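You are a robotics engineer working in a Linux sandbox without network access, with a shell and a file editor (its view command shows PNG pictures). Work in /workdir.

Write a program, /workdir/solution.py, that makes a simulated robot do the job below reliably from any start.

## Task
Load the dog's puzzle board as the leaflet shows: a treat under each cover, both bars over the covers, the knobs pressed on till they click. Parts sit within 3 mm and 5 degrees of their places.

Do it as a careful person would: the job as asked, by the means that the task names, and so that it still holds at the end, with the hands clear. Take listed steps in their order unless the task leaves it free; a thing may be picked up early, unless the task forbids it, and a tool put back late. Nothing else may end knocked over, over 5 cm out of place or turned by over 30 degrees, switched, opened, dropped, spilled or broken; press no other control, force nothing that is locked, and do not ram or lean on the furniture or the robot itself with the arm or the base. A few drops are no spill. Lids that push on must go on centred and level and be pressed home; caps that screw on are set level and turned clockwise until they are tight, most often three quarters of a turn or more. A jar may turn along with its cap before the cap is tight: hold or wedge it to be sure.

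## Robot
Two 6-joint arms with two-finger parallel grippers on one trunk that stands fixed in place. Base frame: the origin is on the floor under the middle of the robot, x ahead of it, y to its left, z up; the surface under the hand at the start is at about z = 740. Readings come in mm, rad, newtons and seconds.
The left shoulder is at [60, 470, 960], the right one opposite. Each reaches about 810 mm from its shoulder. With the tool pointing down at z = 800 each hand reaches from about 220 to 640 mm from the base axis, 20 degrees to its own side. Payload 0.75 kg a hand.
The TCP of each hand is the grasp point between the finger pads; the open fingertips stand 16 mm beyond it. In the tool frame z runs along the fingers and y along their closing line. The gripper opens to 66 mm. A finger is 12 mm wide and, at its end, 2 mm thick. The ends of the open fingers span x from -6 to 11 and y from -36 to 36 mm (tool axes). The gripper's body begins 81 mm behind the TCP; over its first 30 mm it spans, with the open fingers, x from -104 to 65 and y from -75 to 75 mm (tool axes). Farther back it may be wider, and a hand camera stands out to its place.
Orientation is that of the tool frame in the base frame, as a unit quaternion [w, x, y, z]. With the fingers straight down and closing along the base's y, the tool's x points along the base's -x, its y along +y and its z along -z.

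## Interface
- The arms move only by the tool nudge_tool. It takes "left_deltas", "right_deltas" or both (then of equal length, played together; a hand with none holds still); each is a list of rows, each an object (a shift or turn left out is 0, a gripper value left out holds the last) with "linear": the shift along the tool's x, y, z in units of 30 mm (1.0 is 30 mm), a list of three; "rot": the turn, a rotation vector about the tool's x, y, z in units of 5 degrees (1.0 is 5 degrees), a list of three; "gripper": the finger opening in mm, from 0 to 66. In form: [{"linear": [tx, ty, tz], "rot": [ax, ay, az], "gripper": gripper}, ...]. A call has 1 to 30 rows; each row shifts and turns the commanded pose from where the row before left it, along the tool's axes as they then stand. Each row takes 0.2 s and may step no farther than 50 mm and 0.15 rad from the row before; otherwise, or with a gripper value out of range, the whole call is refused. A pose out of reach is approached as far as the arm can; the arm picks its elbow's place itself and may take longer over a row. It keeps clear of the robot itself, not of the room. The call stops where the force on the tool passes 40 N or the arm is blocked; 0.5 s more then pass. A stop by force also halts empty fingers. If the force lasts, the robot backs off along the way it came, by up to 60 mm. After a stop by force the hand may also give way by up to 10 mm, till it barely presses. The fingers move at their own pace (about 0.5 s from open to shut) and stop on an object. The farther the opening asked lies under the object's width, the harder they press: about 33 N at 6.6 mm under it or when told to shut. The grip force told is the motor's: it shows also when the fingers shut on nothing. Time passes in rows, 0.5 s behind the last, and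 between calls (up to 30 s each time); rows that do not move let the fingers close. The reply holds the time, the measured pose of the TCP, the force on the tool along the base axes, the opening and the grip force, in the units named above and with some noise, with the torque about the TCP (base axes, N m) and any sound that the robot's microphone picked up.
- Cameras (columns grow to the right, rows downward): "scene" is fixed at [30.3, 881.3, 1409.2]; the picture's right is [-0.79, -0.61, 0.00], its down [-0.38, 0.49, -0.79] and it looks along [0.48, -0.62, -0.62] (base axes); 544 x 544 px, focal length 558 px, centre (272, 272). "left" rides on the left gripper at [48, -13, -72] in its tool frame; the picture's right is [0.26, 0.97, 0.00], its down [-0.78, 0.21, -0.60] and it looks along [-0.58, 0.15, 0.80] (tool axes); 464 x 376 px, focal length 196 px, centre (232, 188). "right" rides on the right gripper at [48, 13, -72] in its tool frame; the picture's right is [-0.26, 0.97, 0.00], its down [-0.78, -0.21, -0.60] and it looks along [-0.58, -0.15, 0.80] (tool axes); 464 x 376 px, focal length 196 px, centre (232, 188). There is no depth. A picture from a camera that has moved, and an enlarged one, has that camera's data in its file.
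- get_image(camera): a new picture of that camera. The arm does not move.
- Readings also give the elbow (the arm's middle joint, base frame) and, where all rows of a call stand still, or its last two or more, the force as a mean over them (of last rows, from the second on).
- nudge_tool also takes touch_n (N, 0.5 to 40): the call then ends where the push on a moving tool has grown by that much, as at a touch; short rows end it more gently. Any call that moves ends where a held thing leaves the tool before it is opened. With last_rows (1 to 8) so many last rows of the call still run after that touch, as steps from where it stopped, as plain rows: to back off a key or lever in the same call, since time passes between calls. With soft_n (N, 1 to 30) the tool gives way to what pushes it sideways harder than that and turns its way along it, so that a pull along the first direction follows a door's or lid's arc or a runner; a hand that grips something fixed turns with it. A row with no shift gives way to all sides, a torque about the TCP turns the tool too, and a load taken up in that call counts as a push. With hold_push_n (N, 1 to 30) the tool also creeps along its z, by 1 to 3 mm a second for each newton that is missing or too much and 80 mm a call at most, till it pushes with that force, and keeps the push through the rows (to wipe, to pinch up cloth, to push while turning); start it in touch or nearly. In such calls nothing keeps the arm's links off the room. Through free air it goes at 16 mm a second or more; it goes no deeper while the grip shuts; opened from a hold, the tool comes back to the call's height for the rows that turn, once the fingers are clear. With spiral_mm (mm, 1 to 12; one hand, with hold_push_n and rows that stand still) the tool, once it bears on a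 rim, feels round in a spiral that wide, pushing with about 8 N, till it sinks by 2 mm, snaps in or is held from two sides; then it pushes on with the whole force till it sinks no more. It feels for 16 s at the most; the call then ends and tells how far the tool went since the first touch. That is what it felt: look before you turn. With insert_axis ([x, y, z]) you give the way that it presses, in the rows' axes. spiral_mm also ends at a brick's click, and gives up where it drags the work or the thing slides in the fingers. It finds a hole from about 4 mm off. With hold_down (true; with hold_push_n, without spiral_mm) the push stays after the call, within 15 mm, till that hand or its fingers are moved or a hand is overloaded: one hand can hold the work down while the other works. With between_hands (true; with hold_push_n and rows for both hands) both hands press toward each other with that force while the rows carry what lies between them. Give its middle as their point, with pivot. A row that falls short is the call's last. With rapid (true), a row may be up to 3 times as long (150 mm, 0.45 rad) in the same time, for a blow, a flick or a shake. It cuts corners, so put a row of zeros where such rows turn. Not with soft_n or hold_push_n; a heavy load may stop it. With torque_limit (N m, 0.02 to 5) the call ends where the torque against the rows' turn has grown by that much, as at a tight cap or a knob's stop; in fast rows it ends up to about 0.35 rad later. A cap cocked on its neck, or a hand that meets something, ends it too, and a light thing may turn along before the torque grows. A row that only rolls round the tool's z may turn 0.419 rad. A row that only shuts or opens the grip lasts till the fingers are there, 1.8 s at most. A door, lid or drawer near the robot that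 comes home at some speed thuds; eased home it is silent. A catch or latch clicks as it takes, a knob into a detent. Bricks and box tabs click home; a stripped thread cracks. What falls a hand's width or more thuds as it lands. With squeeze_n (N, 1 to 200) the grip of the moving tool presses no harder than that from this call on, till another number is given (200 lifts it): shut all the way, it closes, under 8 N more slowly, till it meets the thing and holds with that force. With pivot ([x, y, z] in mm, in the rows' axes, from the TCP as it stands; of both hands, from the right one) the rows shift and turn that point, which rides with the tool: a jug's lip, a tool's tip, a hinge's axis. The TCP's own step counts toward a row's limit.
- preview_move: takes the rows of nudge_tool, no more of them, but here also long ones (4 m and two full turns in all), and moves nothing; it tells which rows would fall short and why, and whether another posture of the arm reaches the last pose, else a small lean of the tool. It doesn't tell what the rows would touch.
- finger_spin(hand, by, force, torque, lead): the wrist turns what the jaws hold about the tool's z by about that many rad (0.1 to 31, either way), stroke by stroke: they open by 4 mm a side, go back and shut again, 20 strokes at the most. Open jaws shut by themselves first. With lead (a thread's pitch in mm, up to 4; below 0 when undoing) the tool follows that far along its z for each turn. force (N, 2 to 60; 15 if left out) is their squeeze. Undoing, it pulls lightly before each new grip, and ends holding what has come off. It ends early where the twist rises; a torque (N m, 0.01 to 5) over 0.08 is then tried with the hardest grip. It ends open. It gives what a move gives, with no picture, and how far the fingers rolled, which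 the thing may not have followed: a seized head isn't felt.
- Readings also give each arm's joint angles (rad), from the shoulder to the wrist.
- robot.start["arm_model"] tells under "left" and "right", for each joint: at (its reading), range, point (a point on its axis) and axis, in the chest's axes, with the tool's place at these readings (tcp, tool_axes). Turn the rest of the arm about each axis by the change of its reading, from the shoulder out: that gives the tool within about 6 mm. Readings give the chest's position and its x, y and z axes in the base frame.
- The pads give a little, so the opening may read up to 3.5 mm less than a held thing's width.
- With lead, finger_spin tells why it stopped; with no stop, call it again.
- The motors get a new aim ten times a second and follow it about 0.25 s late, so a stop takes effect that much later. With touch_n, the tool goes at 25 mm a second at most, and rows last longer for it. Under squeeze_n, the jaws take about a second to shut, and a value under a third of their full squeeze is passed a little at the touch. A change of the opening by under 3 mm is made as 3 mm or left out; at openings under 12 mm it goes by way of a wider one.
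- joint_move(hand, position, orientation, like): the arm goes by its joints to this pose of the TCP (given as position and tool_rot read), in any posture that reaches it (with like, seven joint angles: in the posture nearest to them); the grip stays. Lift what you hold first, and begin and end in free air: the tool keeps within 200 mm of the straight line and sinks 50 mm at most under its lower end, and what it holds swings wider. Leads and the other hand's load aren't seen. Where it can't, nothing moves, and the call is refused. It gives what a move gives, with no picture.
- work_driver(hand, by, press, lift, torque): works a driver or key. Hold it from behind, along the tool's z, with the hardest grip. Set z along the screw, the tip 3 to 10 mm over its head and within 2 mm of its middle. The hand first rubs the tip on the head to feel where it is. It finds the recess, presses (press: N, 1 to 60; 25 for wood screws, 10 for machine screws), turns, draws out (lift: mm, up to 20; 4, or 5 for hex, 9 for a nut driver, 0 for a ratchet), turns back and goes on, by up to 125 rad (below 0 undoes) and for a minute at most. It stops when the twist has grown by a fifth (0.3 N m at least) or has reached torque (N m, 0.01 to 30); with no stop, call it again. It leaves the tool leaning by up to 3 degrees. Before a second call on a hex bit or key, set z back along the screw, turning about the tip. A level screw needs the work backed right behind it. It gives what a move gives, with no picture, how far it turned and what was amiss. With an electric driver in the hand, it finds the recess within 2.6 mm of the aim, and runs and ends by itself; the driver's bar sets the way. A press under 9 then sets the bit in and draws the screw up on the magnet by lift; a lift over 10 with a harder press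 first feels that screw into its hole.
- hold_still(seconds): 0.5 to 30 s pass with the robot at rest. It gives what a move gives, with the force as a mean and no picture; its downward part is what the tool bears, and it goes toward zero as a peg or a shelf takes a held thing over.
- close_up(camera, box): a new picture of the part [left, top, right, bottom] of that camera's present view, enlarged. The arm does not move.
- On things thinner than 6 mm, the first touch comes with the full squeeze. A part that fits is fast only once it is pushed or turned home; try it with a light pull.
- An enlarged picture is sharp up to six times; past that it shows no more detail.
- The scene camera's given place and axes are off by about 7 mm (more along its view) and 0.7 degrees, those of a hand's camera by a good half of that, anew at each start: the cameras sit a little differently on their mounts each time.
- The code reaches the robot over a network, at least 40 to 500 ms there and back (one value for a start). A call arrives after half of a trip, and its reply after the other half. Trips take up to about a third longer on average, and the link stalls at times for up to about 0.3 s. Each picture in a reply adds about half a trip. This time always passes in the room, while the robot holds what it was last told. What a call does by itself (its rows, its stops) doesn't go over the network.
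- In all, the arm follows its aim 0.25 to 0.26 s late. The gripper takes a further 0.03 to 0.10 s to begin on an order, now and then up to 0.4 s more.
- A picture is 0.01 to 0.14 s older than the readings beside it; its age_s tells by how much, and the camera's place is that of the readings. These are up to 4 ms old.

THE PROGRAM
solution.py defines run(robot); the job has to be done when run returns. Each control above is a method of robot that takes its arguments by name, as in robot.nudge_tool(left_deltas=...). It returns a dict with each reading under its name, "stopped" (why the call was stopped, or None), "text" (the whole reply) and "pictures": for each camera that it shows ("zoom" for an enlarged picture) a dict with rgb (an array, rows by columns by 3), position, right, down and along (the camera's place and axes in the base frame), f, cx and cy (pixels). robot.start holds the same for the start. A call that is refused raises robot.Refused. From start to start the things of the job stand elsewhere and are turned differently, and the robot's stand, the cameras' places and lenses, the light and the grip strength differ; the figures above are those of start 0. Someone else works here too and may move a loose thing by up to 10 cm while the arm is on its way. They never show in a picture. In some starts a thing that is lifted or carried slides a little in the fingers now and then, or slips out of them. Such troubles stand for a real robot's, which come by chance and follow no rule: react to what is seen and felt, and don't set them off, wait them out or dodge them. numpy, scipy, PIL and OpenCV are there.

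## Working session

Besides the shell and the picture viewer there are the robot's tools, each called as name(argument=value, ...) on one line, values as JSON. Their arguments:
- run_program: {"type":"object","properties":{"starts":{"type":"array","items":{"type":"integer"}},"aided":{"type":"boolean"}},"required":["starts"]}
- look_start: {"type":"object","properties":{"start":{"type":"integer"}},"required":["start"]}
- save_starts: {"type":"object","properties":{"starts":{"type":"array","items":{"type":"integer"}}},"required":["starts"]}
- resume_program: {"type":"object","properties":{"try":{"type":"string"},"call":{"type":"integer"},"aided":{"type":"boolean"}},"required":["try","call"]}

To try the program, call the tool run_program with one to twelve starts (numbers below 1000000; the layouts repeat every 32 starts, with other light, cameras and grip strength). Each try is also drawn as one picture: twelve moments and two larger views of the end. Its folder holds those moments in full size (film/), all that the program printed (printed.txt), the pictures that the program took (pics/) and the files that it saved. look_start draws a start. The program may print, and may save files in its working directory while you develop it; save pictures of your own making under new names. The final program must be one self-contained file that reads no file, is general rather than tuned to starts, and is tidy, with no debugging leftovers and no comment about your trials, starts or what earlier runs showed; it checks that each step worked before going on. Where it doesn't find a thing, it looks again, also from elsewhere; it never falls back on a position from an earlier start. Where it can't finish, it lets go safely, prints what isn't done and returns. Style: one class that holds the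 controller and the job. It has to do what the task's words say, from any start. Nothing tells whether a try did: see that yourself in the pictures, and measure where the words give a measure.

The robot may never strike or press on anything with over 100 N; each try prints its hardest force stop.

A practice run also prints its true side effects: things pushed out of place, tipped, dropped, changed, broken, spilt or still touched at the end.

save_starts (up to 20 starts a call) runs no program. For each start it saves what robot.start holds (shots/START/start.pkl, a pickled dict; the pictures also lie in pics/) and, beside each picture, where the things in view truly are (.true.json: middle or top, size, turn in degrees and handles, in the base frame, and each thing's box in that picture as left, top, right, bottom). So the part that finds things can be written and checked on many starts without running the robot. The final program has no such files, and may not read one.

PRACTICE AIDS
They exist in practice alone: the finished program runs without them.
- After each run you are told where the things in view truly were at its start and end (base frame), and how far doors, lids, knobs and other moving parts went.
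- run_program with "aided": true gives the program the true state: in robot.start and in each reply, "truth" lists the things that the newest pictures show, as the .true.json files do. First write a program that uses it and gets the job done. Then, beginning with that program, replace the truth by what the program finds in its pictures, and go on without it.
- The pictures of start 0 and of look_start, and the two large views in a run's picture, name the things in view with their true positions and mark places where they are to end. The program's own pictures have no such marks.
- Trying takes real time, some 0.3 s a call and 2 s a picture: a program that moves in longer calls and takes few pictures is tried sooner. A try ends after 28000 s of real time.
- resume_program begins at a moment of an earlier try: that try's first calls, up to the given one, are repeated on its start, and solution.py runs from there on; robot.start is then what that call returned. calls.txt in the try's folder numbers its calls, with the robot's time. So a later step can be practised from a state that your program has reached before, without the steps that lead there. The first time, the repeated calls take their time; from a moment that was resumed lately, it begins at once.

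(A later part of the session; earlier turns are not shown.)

View /workdir/tmp/m0.png

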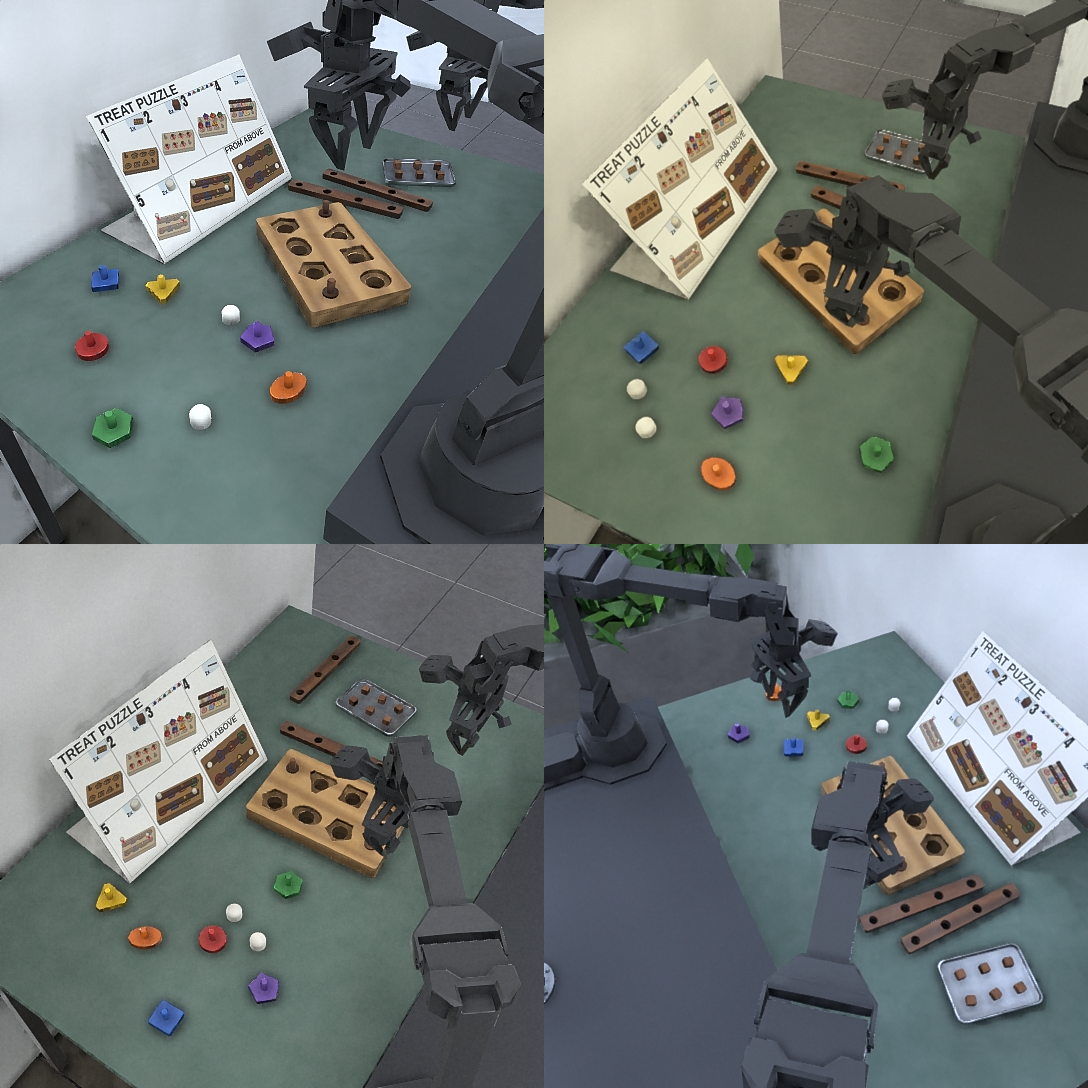

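View /workdir/tmp/m1.png

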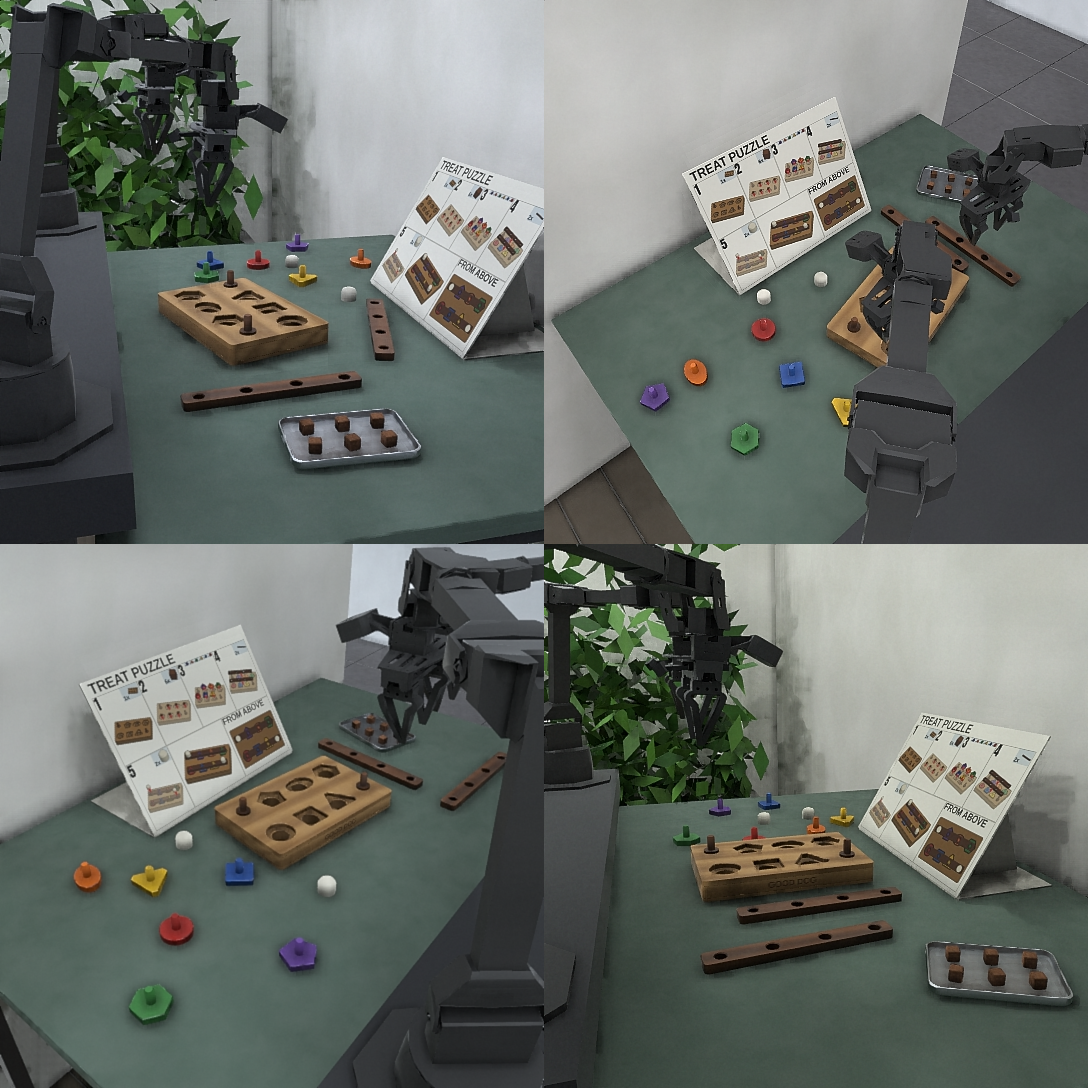

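View /workdir/tmp/m2.png

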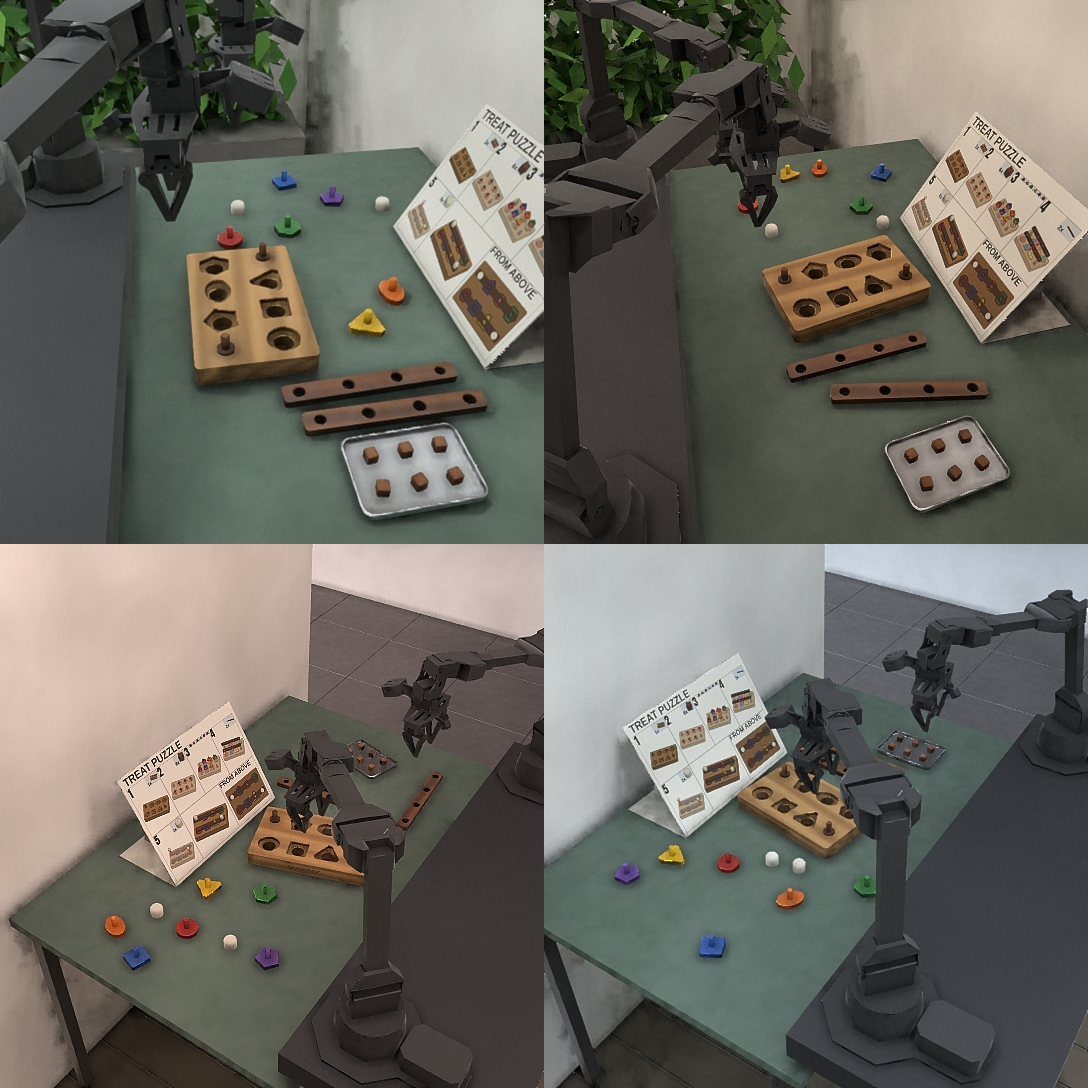

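View /workdir/tmp/m3.png

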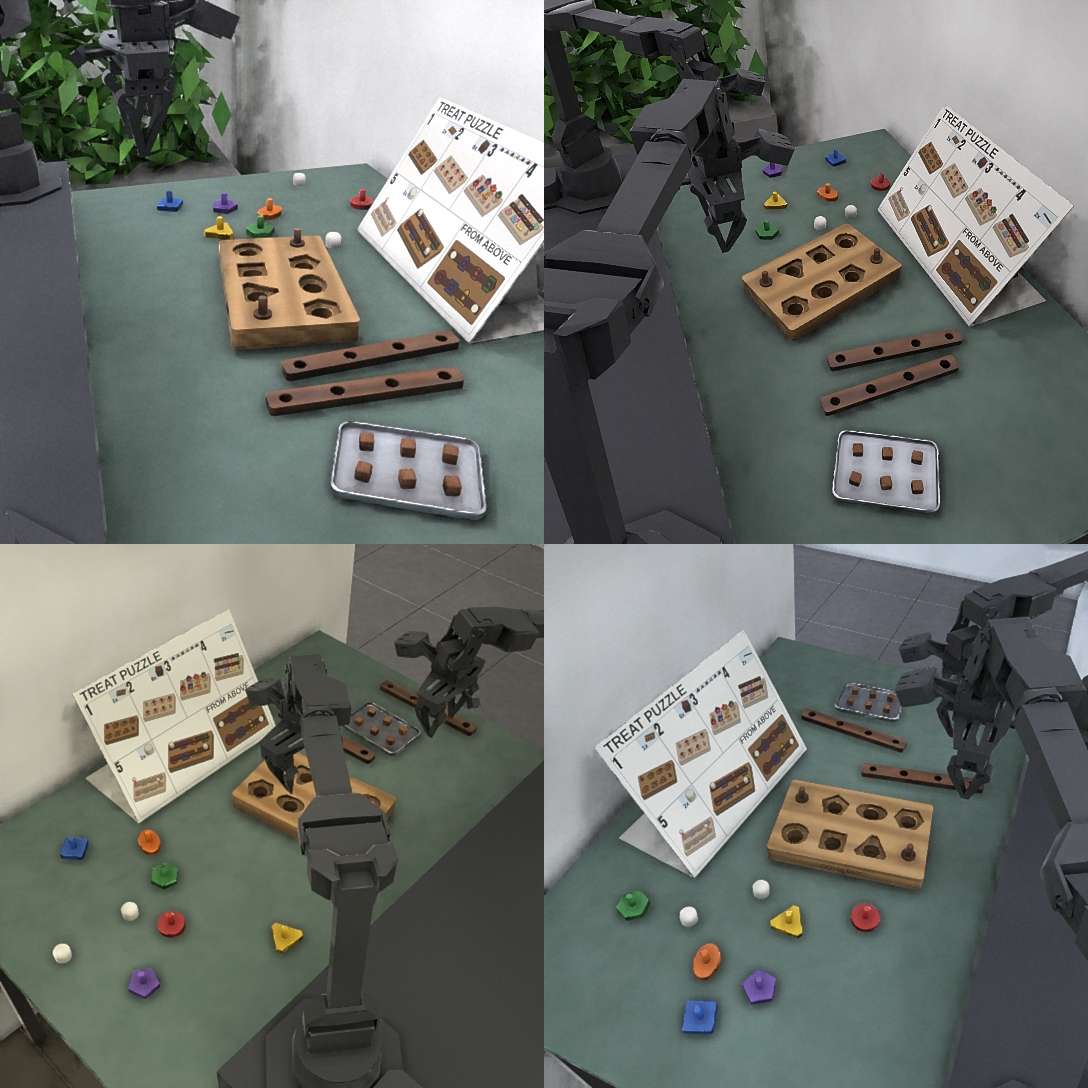

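```bash
cd /workdir; cat > solution.py <<'EOF'
import numpy as np, pickle, time
from scipy.spatial.transform import Rotation as Rot
def run(robot):
    def show(tag, r, h='left'):
        print(tag, 't',r['t'], r[h+'_position'], r[h+'_tool_rot'], r[h+'_wrist_force'], r[h+'_finger_gap'], r['stopped'], list(r['pictures']))
    show('start', robot.start)
    r=robot.nudge_tool(left_deltas=[{}]); print(r['text']); show('zero', r)
    r=robot.nudge_tool(left_deltas=[{}]); show('zero', r)
    for k in range(3):
        r=robot.nudge_tool(left_deltas=[{'linear':[0,0,1]}]); show('z+30', r)
    for k in range(2):
        r=robot.nudge_tool(left_deltas=[{}]); show('zero', r)
    for k in range(6):
        r=robot.nudge_tool(left_deltas=[{'linear':[-2/30,0,0]}]); show('x+2', r)
    for k in range(6):
        r=robot.nudge_tool(left_deltas=[{'linear':[2/30,0,0]}]); show('x-2', r)
    for k in range(5):
        r=robot.nudge_tool(left_deltas=[{'linear':[0,2/30,0]}]); show('y+2', r)
    for k in range(5):
        r=robot.nudge_tool(left_deltas=[{'linear':[0,-2/30,0]}]); show('y-2', r)
    r=robot.joint_move(hand='left', position=[450,200,880], orientation=[0,0,1,0]); print(r['text']); show('jm', r)
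    r=robot.hold_still(seconds=2); print(r['text']); show('hold', r)
    r=robot.nudge_tool(left_deltas=[{}]); show('zero', r)
    for d in [(2,0,0),(4,0,0),(6,0,0),(4,0,0),(2,0,0),(0,0,0),(0,0,2),(0,0,4),(0,0,6),(0,0,8)]:
        r=robot.joint_move(hand='left', position=list(np.add([450,200,880],d)), orientation=[0,0,1,0]); show('jm'+str(d), r)
    r=robot.preview_move(left_deltas=[{'linear':[-10,0,0]}]); print(r['text']); print(r.keys())
    r=robot.get_image(camera='left'); print(r['text']); print(r.keys())
    r=robot.get_image(camera='scene')
EOF
```

```text
(no output)
```

run_program(starts=[0])

```text
start 0: the program ran to its end; ended at 40 s after 45 calls; force stops 0; side effects: none; picture: runs/003_start0/film.png
truly, at the start (base frame, mm): puzzle board middle [469.0, 145.0, 775.0], turned -33.0 degrees; dog treat middle [437.0, -296.0, 752.0], turned -51.0 degrees; dog treat middle [463.0, -337.0, 752.0], turned -70.0 degrees; dog treat middle [478.0, -271.0, 752.0], turned -54.0 degrees; dog treat middle [503.0, -311.0, 752.0], turned -43.0 degrees; dog treat middle [518.0, -245.0, 752.0], turned -63.0 degrees; dog treat middle [544.0, -286.0, 752.0], turned -48.0 degrees; round cover middle [653.0, 558.0, 759.0], turned 33.0 degrees; square cover middle [771.0, 435.0, 759.0], turned 139.0 degrees; triangle cover middle [664.0, 383.0, 759.0], turned 167.0 degrees; hexagon cover middle [504.0, 640.0, 759.0], turned -110.0 degrees; oval cover middle [349.0, 434.0, 759.0], turned -105.0 degrees; pentagon cover middle [451.0, 376.0, 759.0], turned 173.0 degrees; lock bar middle [570.0, -80.0, 747.0], turned 10.0 degrees; lock bar middle [533.0, -158.0, 747.0], turned -177.0 degrees; lock knob middle [520.0, 368.0, 753.0], turned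 -47.0 degrees
truly, at the end (base frame, mm): puzzle board middle [469.0, 145.0, 775.0], turned -33.0 degrees; dog treat middle [437.0, -296.0, 752.0], turned -51.0 degrees; dog treat middle [463.0, -337.0, 752.0], turned -70.0 degrees; dog treat middle [478.0, -271.0, 752.0], turned -54.0 degrees; dog treat middle [503.0, -311.0, 752.0], turned -43.0 degrees; dog treat middle [518.0, -245.0, 752.0], turned -63.0 degrees; dog treat middle [544.0, -286.0, 752.0], turned -48.0 degrees; round cover middle [653.0, 558.0, 759.0], turned 33.0 degrees; square cover middle [771.0, 435.0, 759.0], turned 139.0 degrees; triangle cover middle [664.0, 383.0, 759.0], turned 167.0 degrees; hexagon cover middle [504.0, 640.0, 759.0], turned -110.0 degrees; oval cover middle [349.0, 434.0, 759.0], turned -105.0 degrees; pentagon cover middle [451.0, 376.0, 759.0], turned 173.0 degrees; lock bar middle [570.0, -80.0, 747.0], turned 10.0 degrees; lock bar middle [533.0, -158.0, 747.0], turned -177.0 degrees; lock knob middle [520.0, 368.0, 753.0], turned -47.0 degrees
s: [0.949, 0.501, 0.0, 1.04, 0.002, 1.616, 0.946]
right_elbow: [174.0, -309.9, 1195.1]
chest position: [-0.2, -0.1, 960.0]
chest axes: [[1.0, 0.0, 0.0], [0.0, 1.0, 0.0], [0.0, 0.0, 1.0]]
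jm t 27.0 [445.7, 204.9, 874.4] [-0.01, 0.001, 1.0, 0.006] [-3.9, 2.8, 0.1] 65.9 None []
t: 29.6
left_position: [447.0, 203.8, 874.3]
left_tool_rot: [-0.009, 0.001, 1.0, 0.005]
left_wrist_force: [-3.4, 3.1, -0.1]
left_mean force: [-3.5, 2.73, 0.48]
left_ft_torque: [0.05, 0.07, 0.02]
left_finger_gap: 65.9
left_finger_force: 0.1
left_joint angles: [0.602, 0.51, 0.0, 1.47, 0.002, 1.183, 0.599]
left_elbow: [222.9, 357.8, 1192.9]
right_position: [346.8, -68.9, 1003.8]
right_tool_rot: [-0.004, -0.002, 1.0, -0.006]
right_wrist_force: [-0.2, 0.5, 0.8]
right_mean force: [0.34, 0.55, 0.11]
right_ft_torque: [-0.04, 0.01, 0.01]
right_finger_gap: 65.9
right_finger_force: 0.0
right_joint angles: [0.949, 0.501, 0.0, 1.04, 0.002, 1.616, 0.946]
right_elbow: [174.0, -309.9, 1195.1]
chest position: [-0.2, -0.1, 960.0]
chest axes: [[1.0, 0.0, 0.0], [0.0, 1.0, 0.0], [0.0, 0.0, 1.0]]
hold t 29.6 [447.0, 203.8, 874.3] [-0.009, 0.001, 1.0, 0.005] [-3.4, 3.1, -0.1] 65.9 None []
zero t 30.5 [447.1, 203.6, 874.4] [-0.009, 0.001, 1.0, 0.005] [-3.3, 1.5, 1.8] 65.9 None []
jm(2, 0, 0) t 31.4 [448.0, 202.9, 874.0] [-0.008, 0.001, 1.0, 0.004] [-4.2, 2.4, 0.2] 65.9 None []
jm(4, 0, 0) t 32.2 [450.8, 201.6, 874.3] [-0.006, 0.001, 1.0, 0.003] [-4.4, 2.4, -0.1] 65.9 None []
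jm(6, 0, 0) t 33.1 [452.1, 202.0, 874.1] [-0.006, 0.0, 1.0, 0.003] [-4.8, 2.7, 0.0] 65.9 None []
jm(4, 0, 0) t 34.0 [452.5, 201.7, 874.0] [-0.006, 0.0, 1.0, 0.003] [-0.6, 1.8, 0.5] 65.9 None []
jm(2, 0, 0) t 34.9 [451.7, 202.2, 873.2] [-0.007, 0.0, 1.0, 0.004] [2.6, -1.2, 0.5] 65.9 None []
jm(0, 0, 0) t 35.7 [449.8, 203.0, 870.9] [-0.009, 0.0, 1.0, 0.005] [2.7, -0.9, 0.9] 65.9 None []
jm(0, 0, 2) t 36.6 [449.6, 203.0, 870.7] [-0.009, 0.0, 1.0, 0.006] [0.5, -0.7, 0.4] 65.9 None []
jm(0, 0, 4) t 37.5 [449.2, 203.2, 870.7] [-0.01, 0.0, 1.0, 0.006] [-0.3, -0.4, -0.1] 65.9 None []
jm(0, 0, 6) t 38.3 [448.3, 203.4, 870.9] [-0.012, 0.0, 1.0, 0.008] [1.0, -0.4, -0.8] 65.9 None []
jm(0, 0, 8) t 39.2 [447.0, 203.8, 871.3] [-0.015, 0.0, 1.0, 0.01] [-0.5, 0.1, -0.2] 65.9 None []
left hand would fall short: row 1 (row 1: the arm is stretched; short by 162.0 mm and 0.0 rad; no clear posture reaches the last pose from here)
dict_keys(['stopped', 'text', 'left hand would fall short', 'pictures'])
taken
dict_keys(['stopped', 'text', 'taken', 'pictures'])
```

```bash
cd /workdir; d=$(ls -d runs/* | tail -1); cat $d/printed.txt | grep -v '^right_\|^chest'; ls $d/pics | wc -l
```

```text
start t 0.0 [351.9, 303.3, 1088.2] [-0.004, 0.001, 1.0, 0.002] [0.0, -0.1, 0.3] 65.9 None ['scene', 'right', 'left']
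t: 1.3
left_position: [351.9, 303.3, 1088.1]
left_tool_rot: [-0.004, 0.001, 1.0, 0.002]
left_wrist_force: [0.3, 0.0, 1.2]
left_mean force: [0.68, -0.39, 0.82]
left_ft_torque: [0.03, 0.1, 0.0]
left_finger_gap: 65.9
left_finger_force: 0.1
left_joint angles: [0.518, -0.066, 0.0, 1.555, 0.002, 1.663, 0.517]
left_elbow: [93.9, 450.2, 1263.1]
left joints allow a turn about the tool's z of: [3.491, -2.443]
zero t 1.3 [351.9, 303.3, 1088.1] [-0.004, 0.001, 1.0, 0.002] [0.3, 0.0, 1.2] 65.9 None []
zero t 2.2 [351.9, 303.3, 1088.0] [-0.004, 0.001, 1.0, 0.002] [0.8, 0.7, 0.3] 65.9 None []
z+30 t 3.1 [352.5, 302.7, 1059.5] [-0.005, 0.001, 1.0, 0.003] [2.2, -2.0, 1.3] 65.9 None []
z+30 t 3.9 [352.1, 302.9, 1031.8] [-0.003, 0.001, 1.0, 0.001] [1.1, -0.7, 1.7] 65.9 None []
z+30 t 4.8 [351.7, 303.0, 1004.8] [0.002, 0.001, 1.0, -0.002] [0.5, -0.4, 3.0] 65.9 None []
zero t 5.7 [351.6, 303.0, 1004.0] [0.002, 0.001, 1.0, -0.002] [0.2, -0.9, 2.2] 65.9 None []
zero t 6.5 [351.6, 303.1, 1003.7] [0.002, 0.001, 1.0, -0.002] [0.4, -0.7, 2.5] 65.9 None []
x+2 t 7.4 [351.9, 303.1, 1001.5] [-0.001, 0.001, 1.0, 0.0] [-1.8, 0.4, 0.9] 65.9 None []
x+2 t 8.2 [352.6, 303.6, 1000.1] [-0.003, 0.0, 1.0, 0.001] [-3.5, 1.6, -2.1] 65.9 None []
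x+2 t 9.1 [353.7, 304.0, 999.6] [-0.003, 0.0, 1.0, 0.002] [-3.2, 1.6, -0.7] 65.9 None []
x+2 t 9.9 [356.1, 303.4, 999.0] [-0.003, 0.0, 1.0, 0.002] [-3.4, 1.2, -1.8] 65.9 None []
x+2 t 10.8 [358.6, 303.8, 999.0] [-0.003, 0.0, 1.0, 0.002] [-3.4, 2.0, -0.5] 65.9 None []
x+2 t 11.7 [360.1, 303.3, 998.6] [-0.003, 0.0, 1.0, 0.002] [-3.7, 2.0, -1.2] 65.9 None []
x-2 t 12.5 [360.6, 303.6, 998.9] [-0.003, 0.0, 1.0, 0.001] [-1.7, -0.8, -0.2] 65.9 None []
x-2 t 13.4 [360.5, 303.5, 998.9] [-0.003, 0.0, 1.0, 0.001] [1.7, -1.0, 1.2] 65.9 None []
x-2 t 14.3 [359.2, 303.4, 997.5] [-0.004, 0.001, 1.0, 0.003] [2.9, -0.3, 1.3] 65.9 None []
x-2 t 15.1 [357.0, 303.1, 995.5] [-0.008, 0.001, 1.0, 0.004] [2.3, -0.1, 1.2] 65.9 None []
x-2 t 16.0 [355.4, 303.0, 994.1] [-0.009, 0.001, 1.0, 0.005] [3.9, -2.0, 0.2] 65.9 None []
x-2 t 16.9 [353.1, 302.5, 994.2] [-0.009, 0.001, 1.0, 0.005] [4.4, -2.6, 0.4] 65.9 None []
y+2 t 17.8 [352.7, 303.5, 994.2] [-0.009, 0.0, 1.0, 0.005] [3.2, -1.5, 0.2] 65.9 None []
y+2 t 18.6 [352.5, 305.7, 993.7] [-0.01, 0.0, 1.0, 0.006] [3.2, -3.0, -0.2] 65.9 None []
y+2 t 19.5 [352.6, 307.7, 994.1] [-0.009, 0.0, 1.0, 0.005] [3.7, -2.5, 1.7] 65.9 None []
y+2 t 20.3 [351.6, 309.3, 994.1] [-0.009, 0.0, 1.0, 0.005] [4.1, -3.3, 1.5] 65.9 None []
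y+2 t 21.2 [351.7, 311.7, 994.2] [-0.009, 0.0, 1.0, 0.005] [3.9, -1.4, 0.2] 65.9 None []
y-2 t 22.1 [351.6, 311.8, 994.2] [-0.009, 0.0, 1.0, 0.005] [2.4, -1.9, 0.3] 65.9 None []
y-2 t 22.9 [351.1, 310.6, 994.2] [-0.009, 0.001, 1.0, 0.005] [0.8, 0.2, -0.8] 65.9 None []
y-2 t 23.8 [350.3, 309.0, 994.3] [-0.009, 0.001, 1.0, 0.005] [0.6, 0.7, -0.4] 65.9 None []
y-2 t 24.6 [349.7, 307.4, 994.5] [-0.009, 0.001, 1.0, 0.005] [1.0, -0.4, -0.9] 65.9 None []
y-2 t 25.5 [348.9, 305.5, 994.8] [-0.009, 0.001, 1.0, 0.004] [-2.2, 1.4, -1.4] 65.9 None []
t: 27.0
left_position: [445.7, 204.9, 874.4]
left_tool_rot: [-0.01, 0.001, 1.0, 0.006]
left_wrist_force: [-3.9, 2.8, 0.1]
left_ft_torque: [0.12, 0.08, -0.01]
left_finger_gap: 65.9
left_finger_force: 0.0
left_joint angles: [0.602, 0.506, 0.0, 1.475, 0.002, 1.185, 0.599]
left_elbow: [223.2, 358.0, 1194.0]
jm t 27.0 [445.7, 204.9, 874.4] [-0.01, 0.001, 1.0, 0.006] [-3.9, 2.8, 0.1] 65.9 None []
t: 29.6
left_position: [447.0, 203.8, 874.3]
left_tool_rot: [-0.009, 0.001, 1.0, 0.005]
left_wrist_force: [-3.4, 3.1, -0.1]
left_mean force: [-3.5, 2.73, 0.48]
left_ft_torque: [0.05, 0.07, 0.02]
left_finger_gap: 65.9
left_finger_force: 0.1
left_joint angles: [0.602, 0.51, 0.0, 1.47, 0.002, 1.183, 0.599]
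left_elbow: [222.9, 357.8, 1192.9]
hold t 29.6 [447.0, 203.8, 874.3] [-0.009, 0.001, 1.0, 0.005] [-3.4, 3.1, -0.1] 65.9 None []
zero t 30.5 [447.1, 203.6, 874.4] [-0.009, 0.001, 1.0, 0.005] [-3.3, 1.5, 1.8] 65.9 None []
jm(2, 0, 0) t 31.4 [448.0, 202.9, 874.0] [-0.008, 0.001, 1.0, 0.004] [-4.2, 2.4, 0.2] 65.9 None []
jm(4, 0, 0) t 32.2 [450.8, 201.6, 874.3] [-0.006, 0.001, 1.0, 0.003] [-4.4, 2.4, -0.1] 65.9 None []
jm(6, 0, 0) t 33.1 [452.1, 202.0, 874.1] [-0.006, 0.0, 1.0, 0.003] [-4.8, 2.7, 0.0] 65.9 None []
jm(4, 0, 0) t 34.0 [452.5, 201.7, 874.0] [-0.006, 0.0, 1.0, 0.003] [-0.6, 1.8, 0.5] 65.9 None []
jm(2, 0, 0) t 34.9 [451.7, 202.2, 873.2] [-0.007, 0.0, 1.0, 0.004] [2.6, -1.2, 0.5] 65.9 None []
jm(0, 0, 0) t 35.7 [449.8, 203.0, 870.9] [-0.009, 0.0, 1.0, 0.005] [2.7, -0.9, 0.9] 65.9 None []
jm(0, 0, 2) t 36.6 [449.6, 203.0, 870.7] [-0.009, 0.0, 1.0, 0.006] [0.5, -0.7, 0.4] 65.9 None []
jm(0, 0, 4) t 37.5 [449.2, 203.2, 870.7] [-0.01, 0.0, 1.0, 0.006] [-0.3, -0.4, -0.1] 65.9 None []
jm(0, 0, 6) t 38.3 [448.3, 203.4, 870.9] [-0.012, 0.0, 1.0, 0.008] [1.0, -0.4, -0.8] 65.9 None []
jm(0, 0, 8) t 39.2 [447.0, 203.8, 871.3] [-0.015, 0.0, 1.0, 0.01] [-0.5, 0.1, -0.2] 65.9 None []
left hand would fall short: row 1 (row 1: the arm is stretched; short by 162.0 mm and 0.0 rad; no clear posture reaches the last pose from here)
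dict_keys(['stopped', 'text', 'left hand would fall short', 'pictures'])
taken
dict_keys(['stopped', 'text', 'taken', 'pictures'])
10
```

```bash
cd /workdir; mkdir -p dev; cat > dev/lib0.py <<'EOF'
import numpy as np, pickle, time
from scipy.spatial.transform import Rotation as Rot
R0=np.diag([-1.,1,-1])
def rv(v): return Rot.from_rotvec(np.asarray(v,float)).as_matrix()
def lg(R): return Rot.from_matrix(R).as_rotvec()
def toolR(yaw,tilt=0,roll=0):
    return rv([0,0,np.radians(yaw)])@rv([0,-np.radians(tilt),0])@R0@rv([0,0,np.radians(roll)])
def q2R(q): return Rot.from_quat([q[1],q[2],q[3],q[0]]).as_matrix()
def R2q(R):
    q=Rot.from_matrix(R).as_quat(); return [float(q[3]),float(q[0]),float(q[1]),float(q[2])]
class Dev:
    def __init__(s,robot):
        s.r=robot; s.last=robot.start; s.cmd={}; s.log=[]; s.n=0
        for h in ('left','right'): s.cmd[h]=s.pose(h)
    def pose(s,h): return np.array(s.last[h+'_position']), q2R(s.last[h+'_tool_rot'])
    def rec(s,tag,h,r):
        s.last=r
        s.log.append(dict(tag=tag,hand=h,cmd=s.cmd[h],r={k:v for k,v in r.items() if k not in('pictures','text')}))
        print(tag,h,'t',r['t'],'cmd',np.round(s.cmd[h][0],1),'at',r[h+'_position'],'F',r[h+'_wrist_force'],'gap',r[h+'_finger_gap'],r[h+'_finger_force'],r['stopped'])
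    def jm(s,h,p,R):
        try: r=s.r.joint_move(hand=h,position=[float(v) for v in p],orientation=R2q(R))
        except s.r.Refused as e:
            print('refused',p,e); return False
        s.cmd[h]=(np.array(p,float),R); s.rec('jm',h,r); return True
    def line(s,h,p,R=None,step=25,grip=None,**kw):
        p0,Ra=s.cmd[h]; R=Ra if R is None else R; p=np.array(p,float)
        w=lg(Ra.T@R); n=int(max(1,np.ceil(np.linalg.norm(p-p0)/step),np.ceil(np.linalg.norm(w)/0.12)))
        rows=[]
        for i in range(n):
            Ri=Ra@rv(w*i/n)
            row={'linear':list(map(float,Ri.T@(p-p0)/n/30)),'rot':list(map(float,np.degrees(w)/n/5))}
            if grip is not None: row['gripper']=grip
            rows.append(row)
        s.cmd[h]=(p,R)
        for i in range(0,n,30):
            r=s.r.nudge_tool(**{h+'_deltas':rows[i:i+30]},**kw); s.rec('line',h,r)
        return r
    def grip(s,h,g,**kw):
        r=s.r.nudge_tool(**{h+'_deltas':[{'gripper':g}]},**kw); s.rec('grip',h,r); return r
    def pic(s,cam,box=None,tag=''):
        if box is None: p=s.r.get_image(camera=cam)['pictures'][cam]
        else: p=s.r.close_up(camera=cam,box=[int(v) for v in box])['pictures']['zoom']
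        s.log.append(dict(tag='pic',name=tag,cam=cam,box=box,pic=p,r={k:v for k,v in s.last.items() if k not in('pictures','text')})); return p
    def zoom_at(s,cam,pic,P,half,tag=''):
        d=np.array(P)-pic['position']; z=d@pic['along']
        u=pic['cx']+pic['f']*d@pic['right']/z; v=pic['cy']+pic['f']*d@pic['down']/z; r=half*pic['f']/z
        H,W=pic['rgb'].shape[:2]
        box=[max(0,u-r),max(0,v-r),min(W,u+r),min(H,v+r)]
        try: return s.pic(cam,box,tag)
        except s.r.Refused as e: print('zoom refused',box,e)
    def save(s): pickle.dump(s.log,open('log.pkl','wb'))
EOF
cat dev/lib0.py - > solution.py <<'EOF'
def run(robot):
    d=Dev(robot)
    d.jm('right',[350,-350,1000],toolR(0))
    sc=robot.start['pictures']['scene']
    # gripper shape, seen by the scene camera
    d.jm('left',[450,450,900],toolR(-50))
    d.pic('scene'); d.zoom_at('scene',sc,[450,450,980],150,'grip')
    d.jm('left',[450,450,900],toolR(40))
    d.zoom_at('scene',sc,[450,450,980],150,'grip')
    d.zoom_at('scene',sc,[450,450,920],60,'grip')
    d.grip('left',0)
    d.zoom_at('scene',sc,[450,450,920],60,'grip')
    d.pic('left',tag='shut'); d.pic('left',[172,128,292,248],'shut')
    d.grip('left',20); d.pic('left',tag='20');d.pic('left',[172,128,292,248],'20')
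    d.grip('left',66); d.pic('left',tag='66')
    for p,R in [([500,150,900],toolR(-33,-20)),([500,150,940],toolR(-33,-30)),([470,145,860],toolR(-33,0)),([470,100,880],toolR(-100,-10)),([470,200,880],toolR(40,-10)),([520,120,900],toolR(-33,0,170))]:
        if d.jm('left',p,R):
            pc=d.pic('left',tag='board')
            for b in [[0,0,232,188],[232,0,464,188],[116,94,348,282]]: d.pic('left',b,'board')
    d.save()
EOF
```

```text
(no output)
```

run_program(starts=[0])

```text
start 0: the program ran to its end; ended at 25 s after 38 calls; force stops 0; side effects: none; picture: runs/004_start0/film.png
truly, at the start (base frame, mm): puzzle board middle [469.0, 145.0, 775.0], turned -33.0 degrees; dog treat middle [437.0, -296.0, 752.0], turned -51.0 degrees; dog treat middle [463.0, -337.0, 752.0], turned -70.0 degrees; dog treat middle [478.0, -271.0, 752.0], turned -54.0 degrees; dog treat middle [503.0, -311.0, 752.0], turned -43.0 degrees; dog treat middle [518.0, -245.0, 752.0], turned -63.0 degrees; dog treat middle [544.0, -286.0, 752.0], turned -48.0 degrees; round cover middle [653.0, 558.0, 759.0], turned 33.0 degrees; square cover middle [771.0, 435.0, 759.0], turned 139.0 degrees; triangle cover middle [664.0, 383.0, 759.0], turned 167.0 degrees; hexagon cover middle [504.0, 640.0, 759.0], turned -110.0 degrees; oval cover middle [349.0, 434.0, 759.0], turned -105.0 degrees; pentagon cover middle [451.0, 376.0, 759.0], turned 173.0 degrees; lock bar middle [570.0, -80.0, 747.0], turned 10.0 degrees; lock bar middle [533.0, -158.0, 747.0], turned -177.0 degrees; lock knob middle [520.0, 368.0, 753.0], turned -47.0 degrees
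truly, at the end (base frame, mm): puzzle board middle [469.0, 145.0, 775.0], turned -33.0 degrees; dog treat middle [437.0, -296.0, 752.0], turned -51.0 degrees; dog treat middle [463.0, -337.0, 752.0], turned -70.0 degrees; dog treat middle [478.0, -271.0, 752.0], turned -54.0 degrees; dog treat middle [503.0, -311.0, 752.0], turned -43.0 degrees; dog treat middle [544.0, -286.0, 752.0], turned -48.0 degrees; round cover middle [653.0, 558.0, 759.0], turned 33.0 degrees; square cover middle [771.0, 435.0, 759.0], turned 139.0 degrees; triangle cover middle [664.0, 383.0, 759.0], turned 167.0 degrees; hexagon cover middle [504.0, 640.0, 759.0], turned -110.0 degrees; oval cover middle [349.0, 434.0, 759.0], turned -105.0 degrees; pentagon cover middle [451.0, 376.0, 759.0], turned 173.0 degrees; lock bar middle [570.0, -80.0, 747.0], turned 10.0 degrees; lock bar middle [533.0, -158.0, 747.0], turned -177.0 degrees; lock knob middle [520.0, 368.0, 753.0], turned -47.0 degrees; lock knob middle [416.0, 554.0, 753.0], turned -164.0 degrees
jm right t 1.8 cmd [ 350. -350. 1000.] at [350.8, -348.5, 992.3] F [4.3, 0.9, 0.9] gap 65.9 0.0 None
jm left t 3.6 cmd [450. 450. 900.] at [449.1, 448.7, 899.0] F [0.5, -0.4, 2.3] gap 65.9 0.0 None
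jm left t 6.1 cmd [450. 450. 900.] at [448.1, 449.9, 897.3] F [-0.6, -0.8, 0.7] gap 65.9 0.0 None
grip left t 7.8 cmd [450. 450. 900.] at [448.1, 450.0, 897.1] F [-0.3, -0.7, 1.3] gap 0.0 25.7 None
grip left t 9.6 cmd [450. 450. 900.] at [448.0, 450.1, 896.9] F [-0.3, 0.3, 1.0] gap 20.0 0.0 None
grip left t 11.3 cmd [450. 450. 900.] at [448.0, 450.0, 896.4] F [-0.4, -0.1, 1.0] gap 65.9 0.0 None
refused [500, 150, 900] it found no way there; nothing moved
refused [500, 150, 940] it found no way there; nothing moved
jm left t 13.4 cmd [470. 145. 860.] at [467.4, 148.8, 852.7] F [-4.8, 4.2, 0.7] gap 65.9 0.0 None
jm left t 16.0 cmd [470. 100. 880.] at [468.3, 102.7, 871.8] F [-6.0, 5.9, 0.1] gap 65.9 0.1 None
jm left t 19.4 cmd [470. 200. 880.] at [466.0, 201.6, 858.1] F [5.5, -3.8, -0.8] gap 65.9 0.0 None
jm left t 24.2 cmd [520. 120. 900.] at [518.9, 121.9, 891.5] F [-7.7, 6.1, -1.1] gap 65.9 0.0 None
```

```bash
cd /workdir; d=$(ls -d runs/* | tail -1); ls $d $d/pics | grep -v json; cat > dev/mont.py <<'EOF'
import sys
from PIL import Image
def mont(files,out,cols=3,scale=1):
    ims=[Image.open(f).convert('RGB') if isinstance(f,str) else Image.fromarray(f) for f in files]
    w=max(i.width for i in ims);h=max(i.height for i in ims)
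    rows=(len(ims)+cols-1)//cols
    M=Image.new('RGB',(w*cols,h*rows))
    for k,i in enumerate(ims): M.paste(i,((k%cols)*w,(k//cols)*h))
    if scale!=1: M=M.resize((int(M.width*scale),int(M.height*scale)),Image.LANCZOS)
    M.save(out)
if __name__=='__main__': mont(sys.argv[3:],sys.argv[1],int(sys.argv[2]))
EOF
```

```text
runs/004_start0:
calls.txt
film
film.png
log.pkl
pics
printed.txt
solution.py

runs/004_start0/pics:
000_left.png
000_right.png
000_scene.png
003_scene.png
004_zoom.png
006_zoom.png
007_zoom.png
009_zoom.png
010_left.png
011_zoom.png
014_left.png
015_zoom.png
017_left.png
021_left.png
022_zoom.png
023_zoom.png
024_zoom.png
027_left.png
028_zoom.png
029_zoom.png
030_zoom.png
032_left.png
033_zoom.png
034_zoom.png
035_zoom.png
038_left.png
039_zoom.png
040_zoom.png
041_zoom.png
```

```bash
cd /workdir; P=runs/004_start0/pics; python3 dev/mont.py tmp/a.png 2 $P/004_zoom.png $P/006_zoom.png $P/007_zoom.png $P/009_zoom.png;  python3 dev/mont.py tmp/b.png 3 $P/010_left.png $P/014_left.png $P/017_left.png $P/011_zoom.png $P/015_zoom.png $P/021_left.png $P/027_left.png $P/032_left.png $P/038_left.png
```

```text
(no output)
```

View /workdir/tmp/a.png

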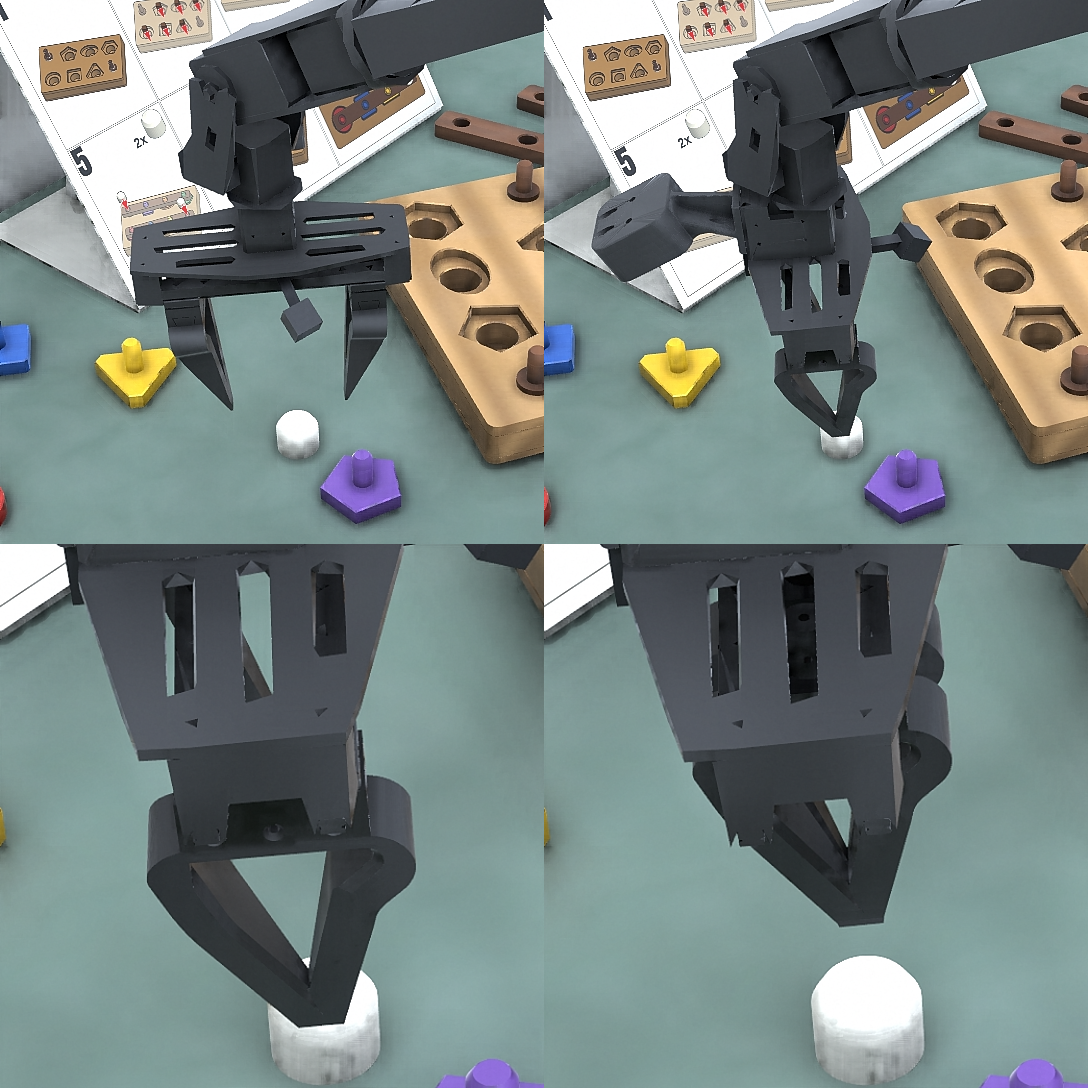

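View /workdir/tmp/b.png

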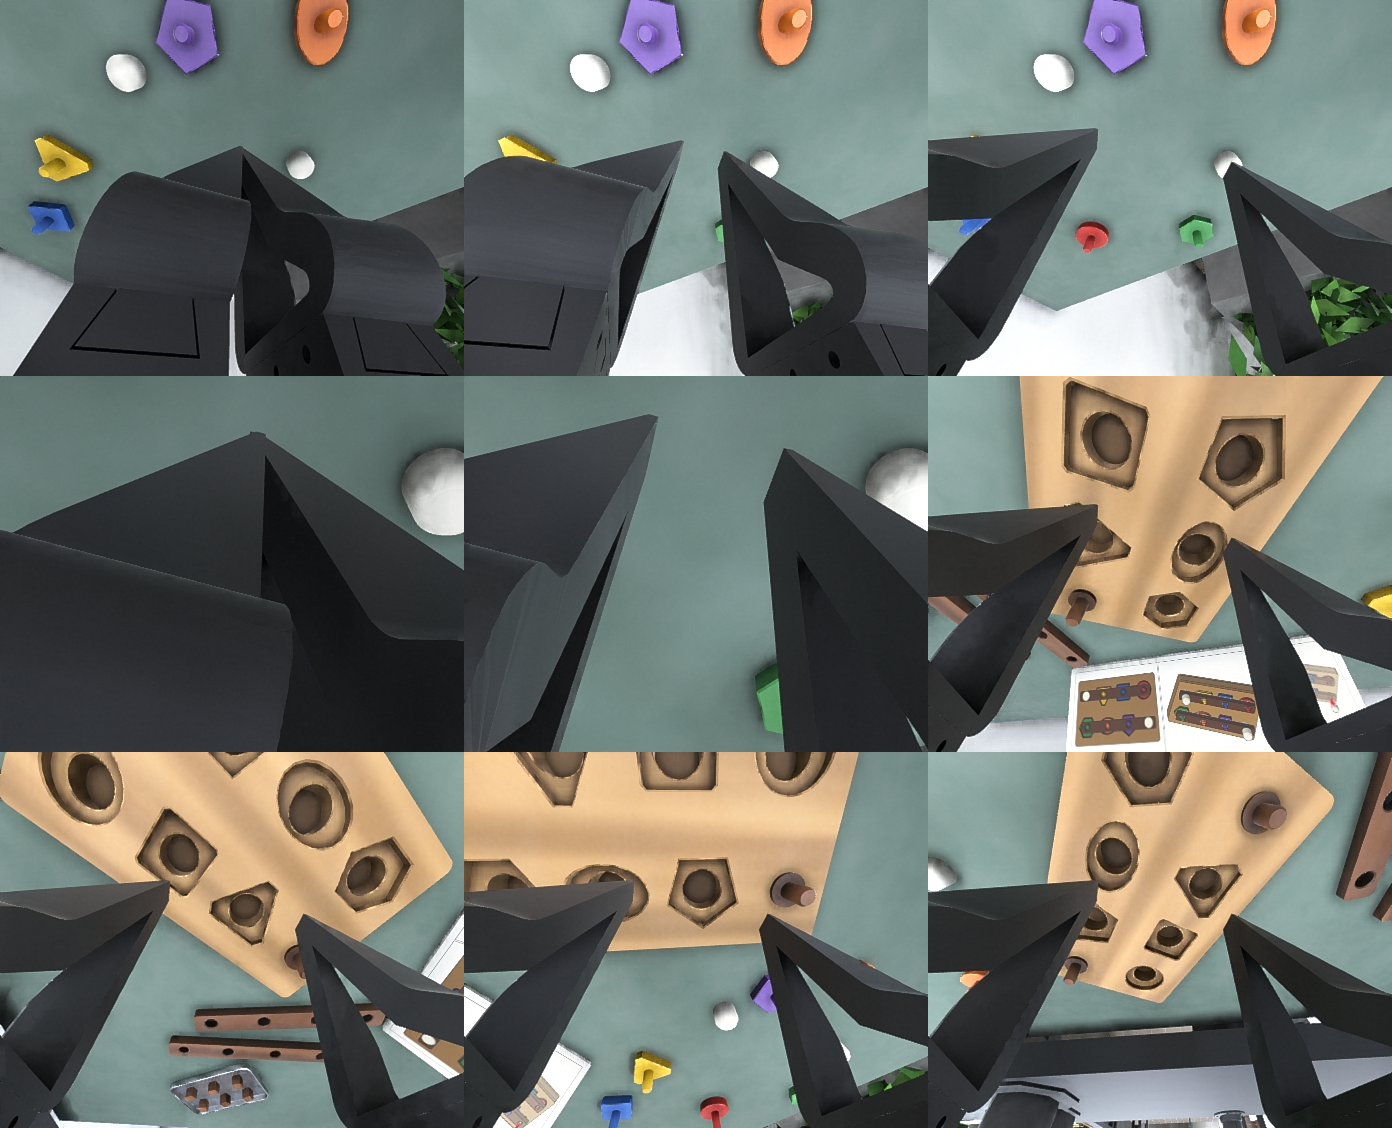

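```bash
cd /workdir; cat dev/lib0.py - > solution.py <<'EOF'
def run(robot):
    d=Dev(robot)
    d.jm('right',[350,-350,1000],toolR(0))
    sc=robot.start['pictures']['scene']
    d.jm('left',[495,170,860],toolR(-35))
    d.grip('left',0)
    d.pic('left'); d.zoom_at('scene',sc,[520,120,790],150)
    r=d.line('left',[495,170,770],touch_n=8); print(r['text'])
    d.pic('left'); d.zoom_at('scene',sc,[495,170,790],60)
    for k in range(1,8):
        r=d.line('left',[495-20*k,170+3*k,775],step=5)
    d.pic('scene')
    d.line('left',[365,190,900])
    d.pic('scene')
    d.save()
EOF
```

```text
(no output)
```

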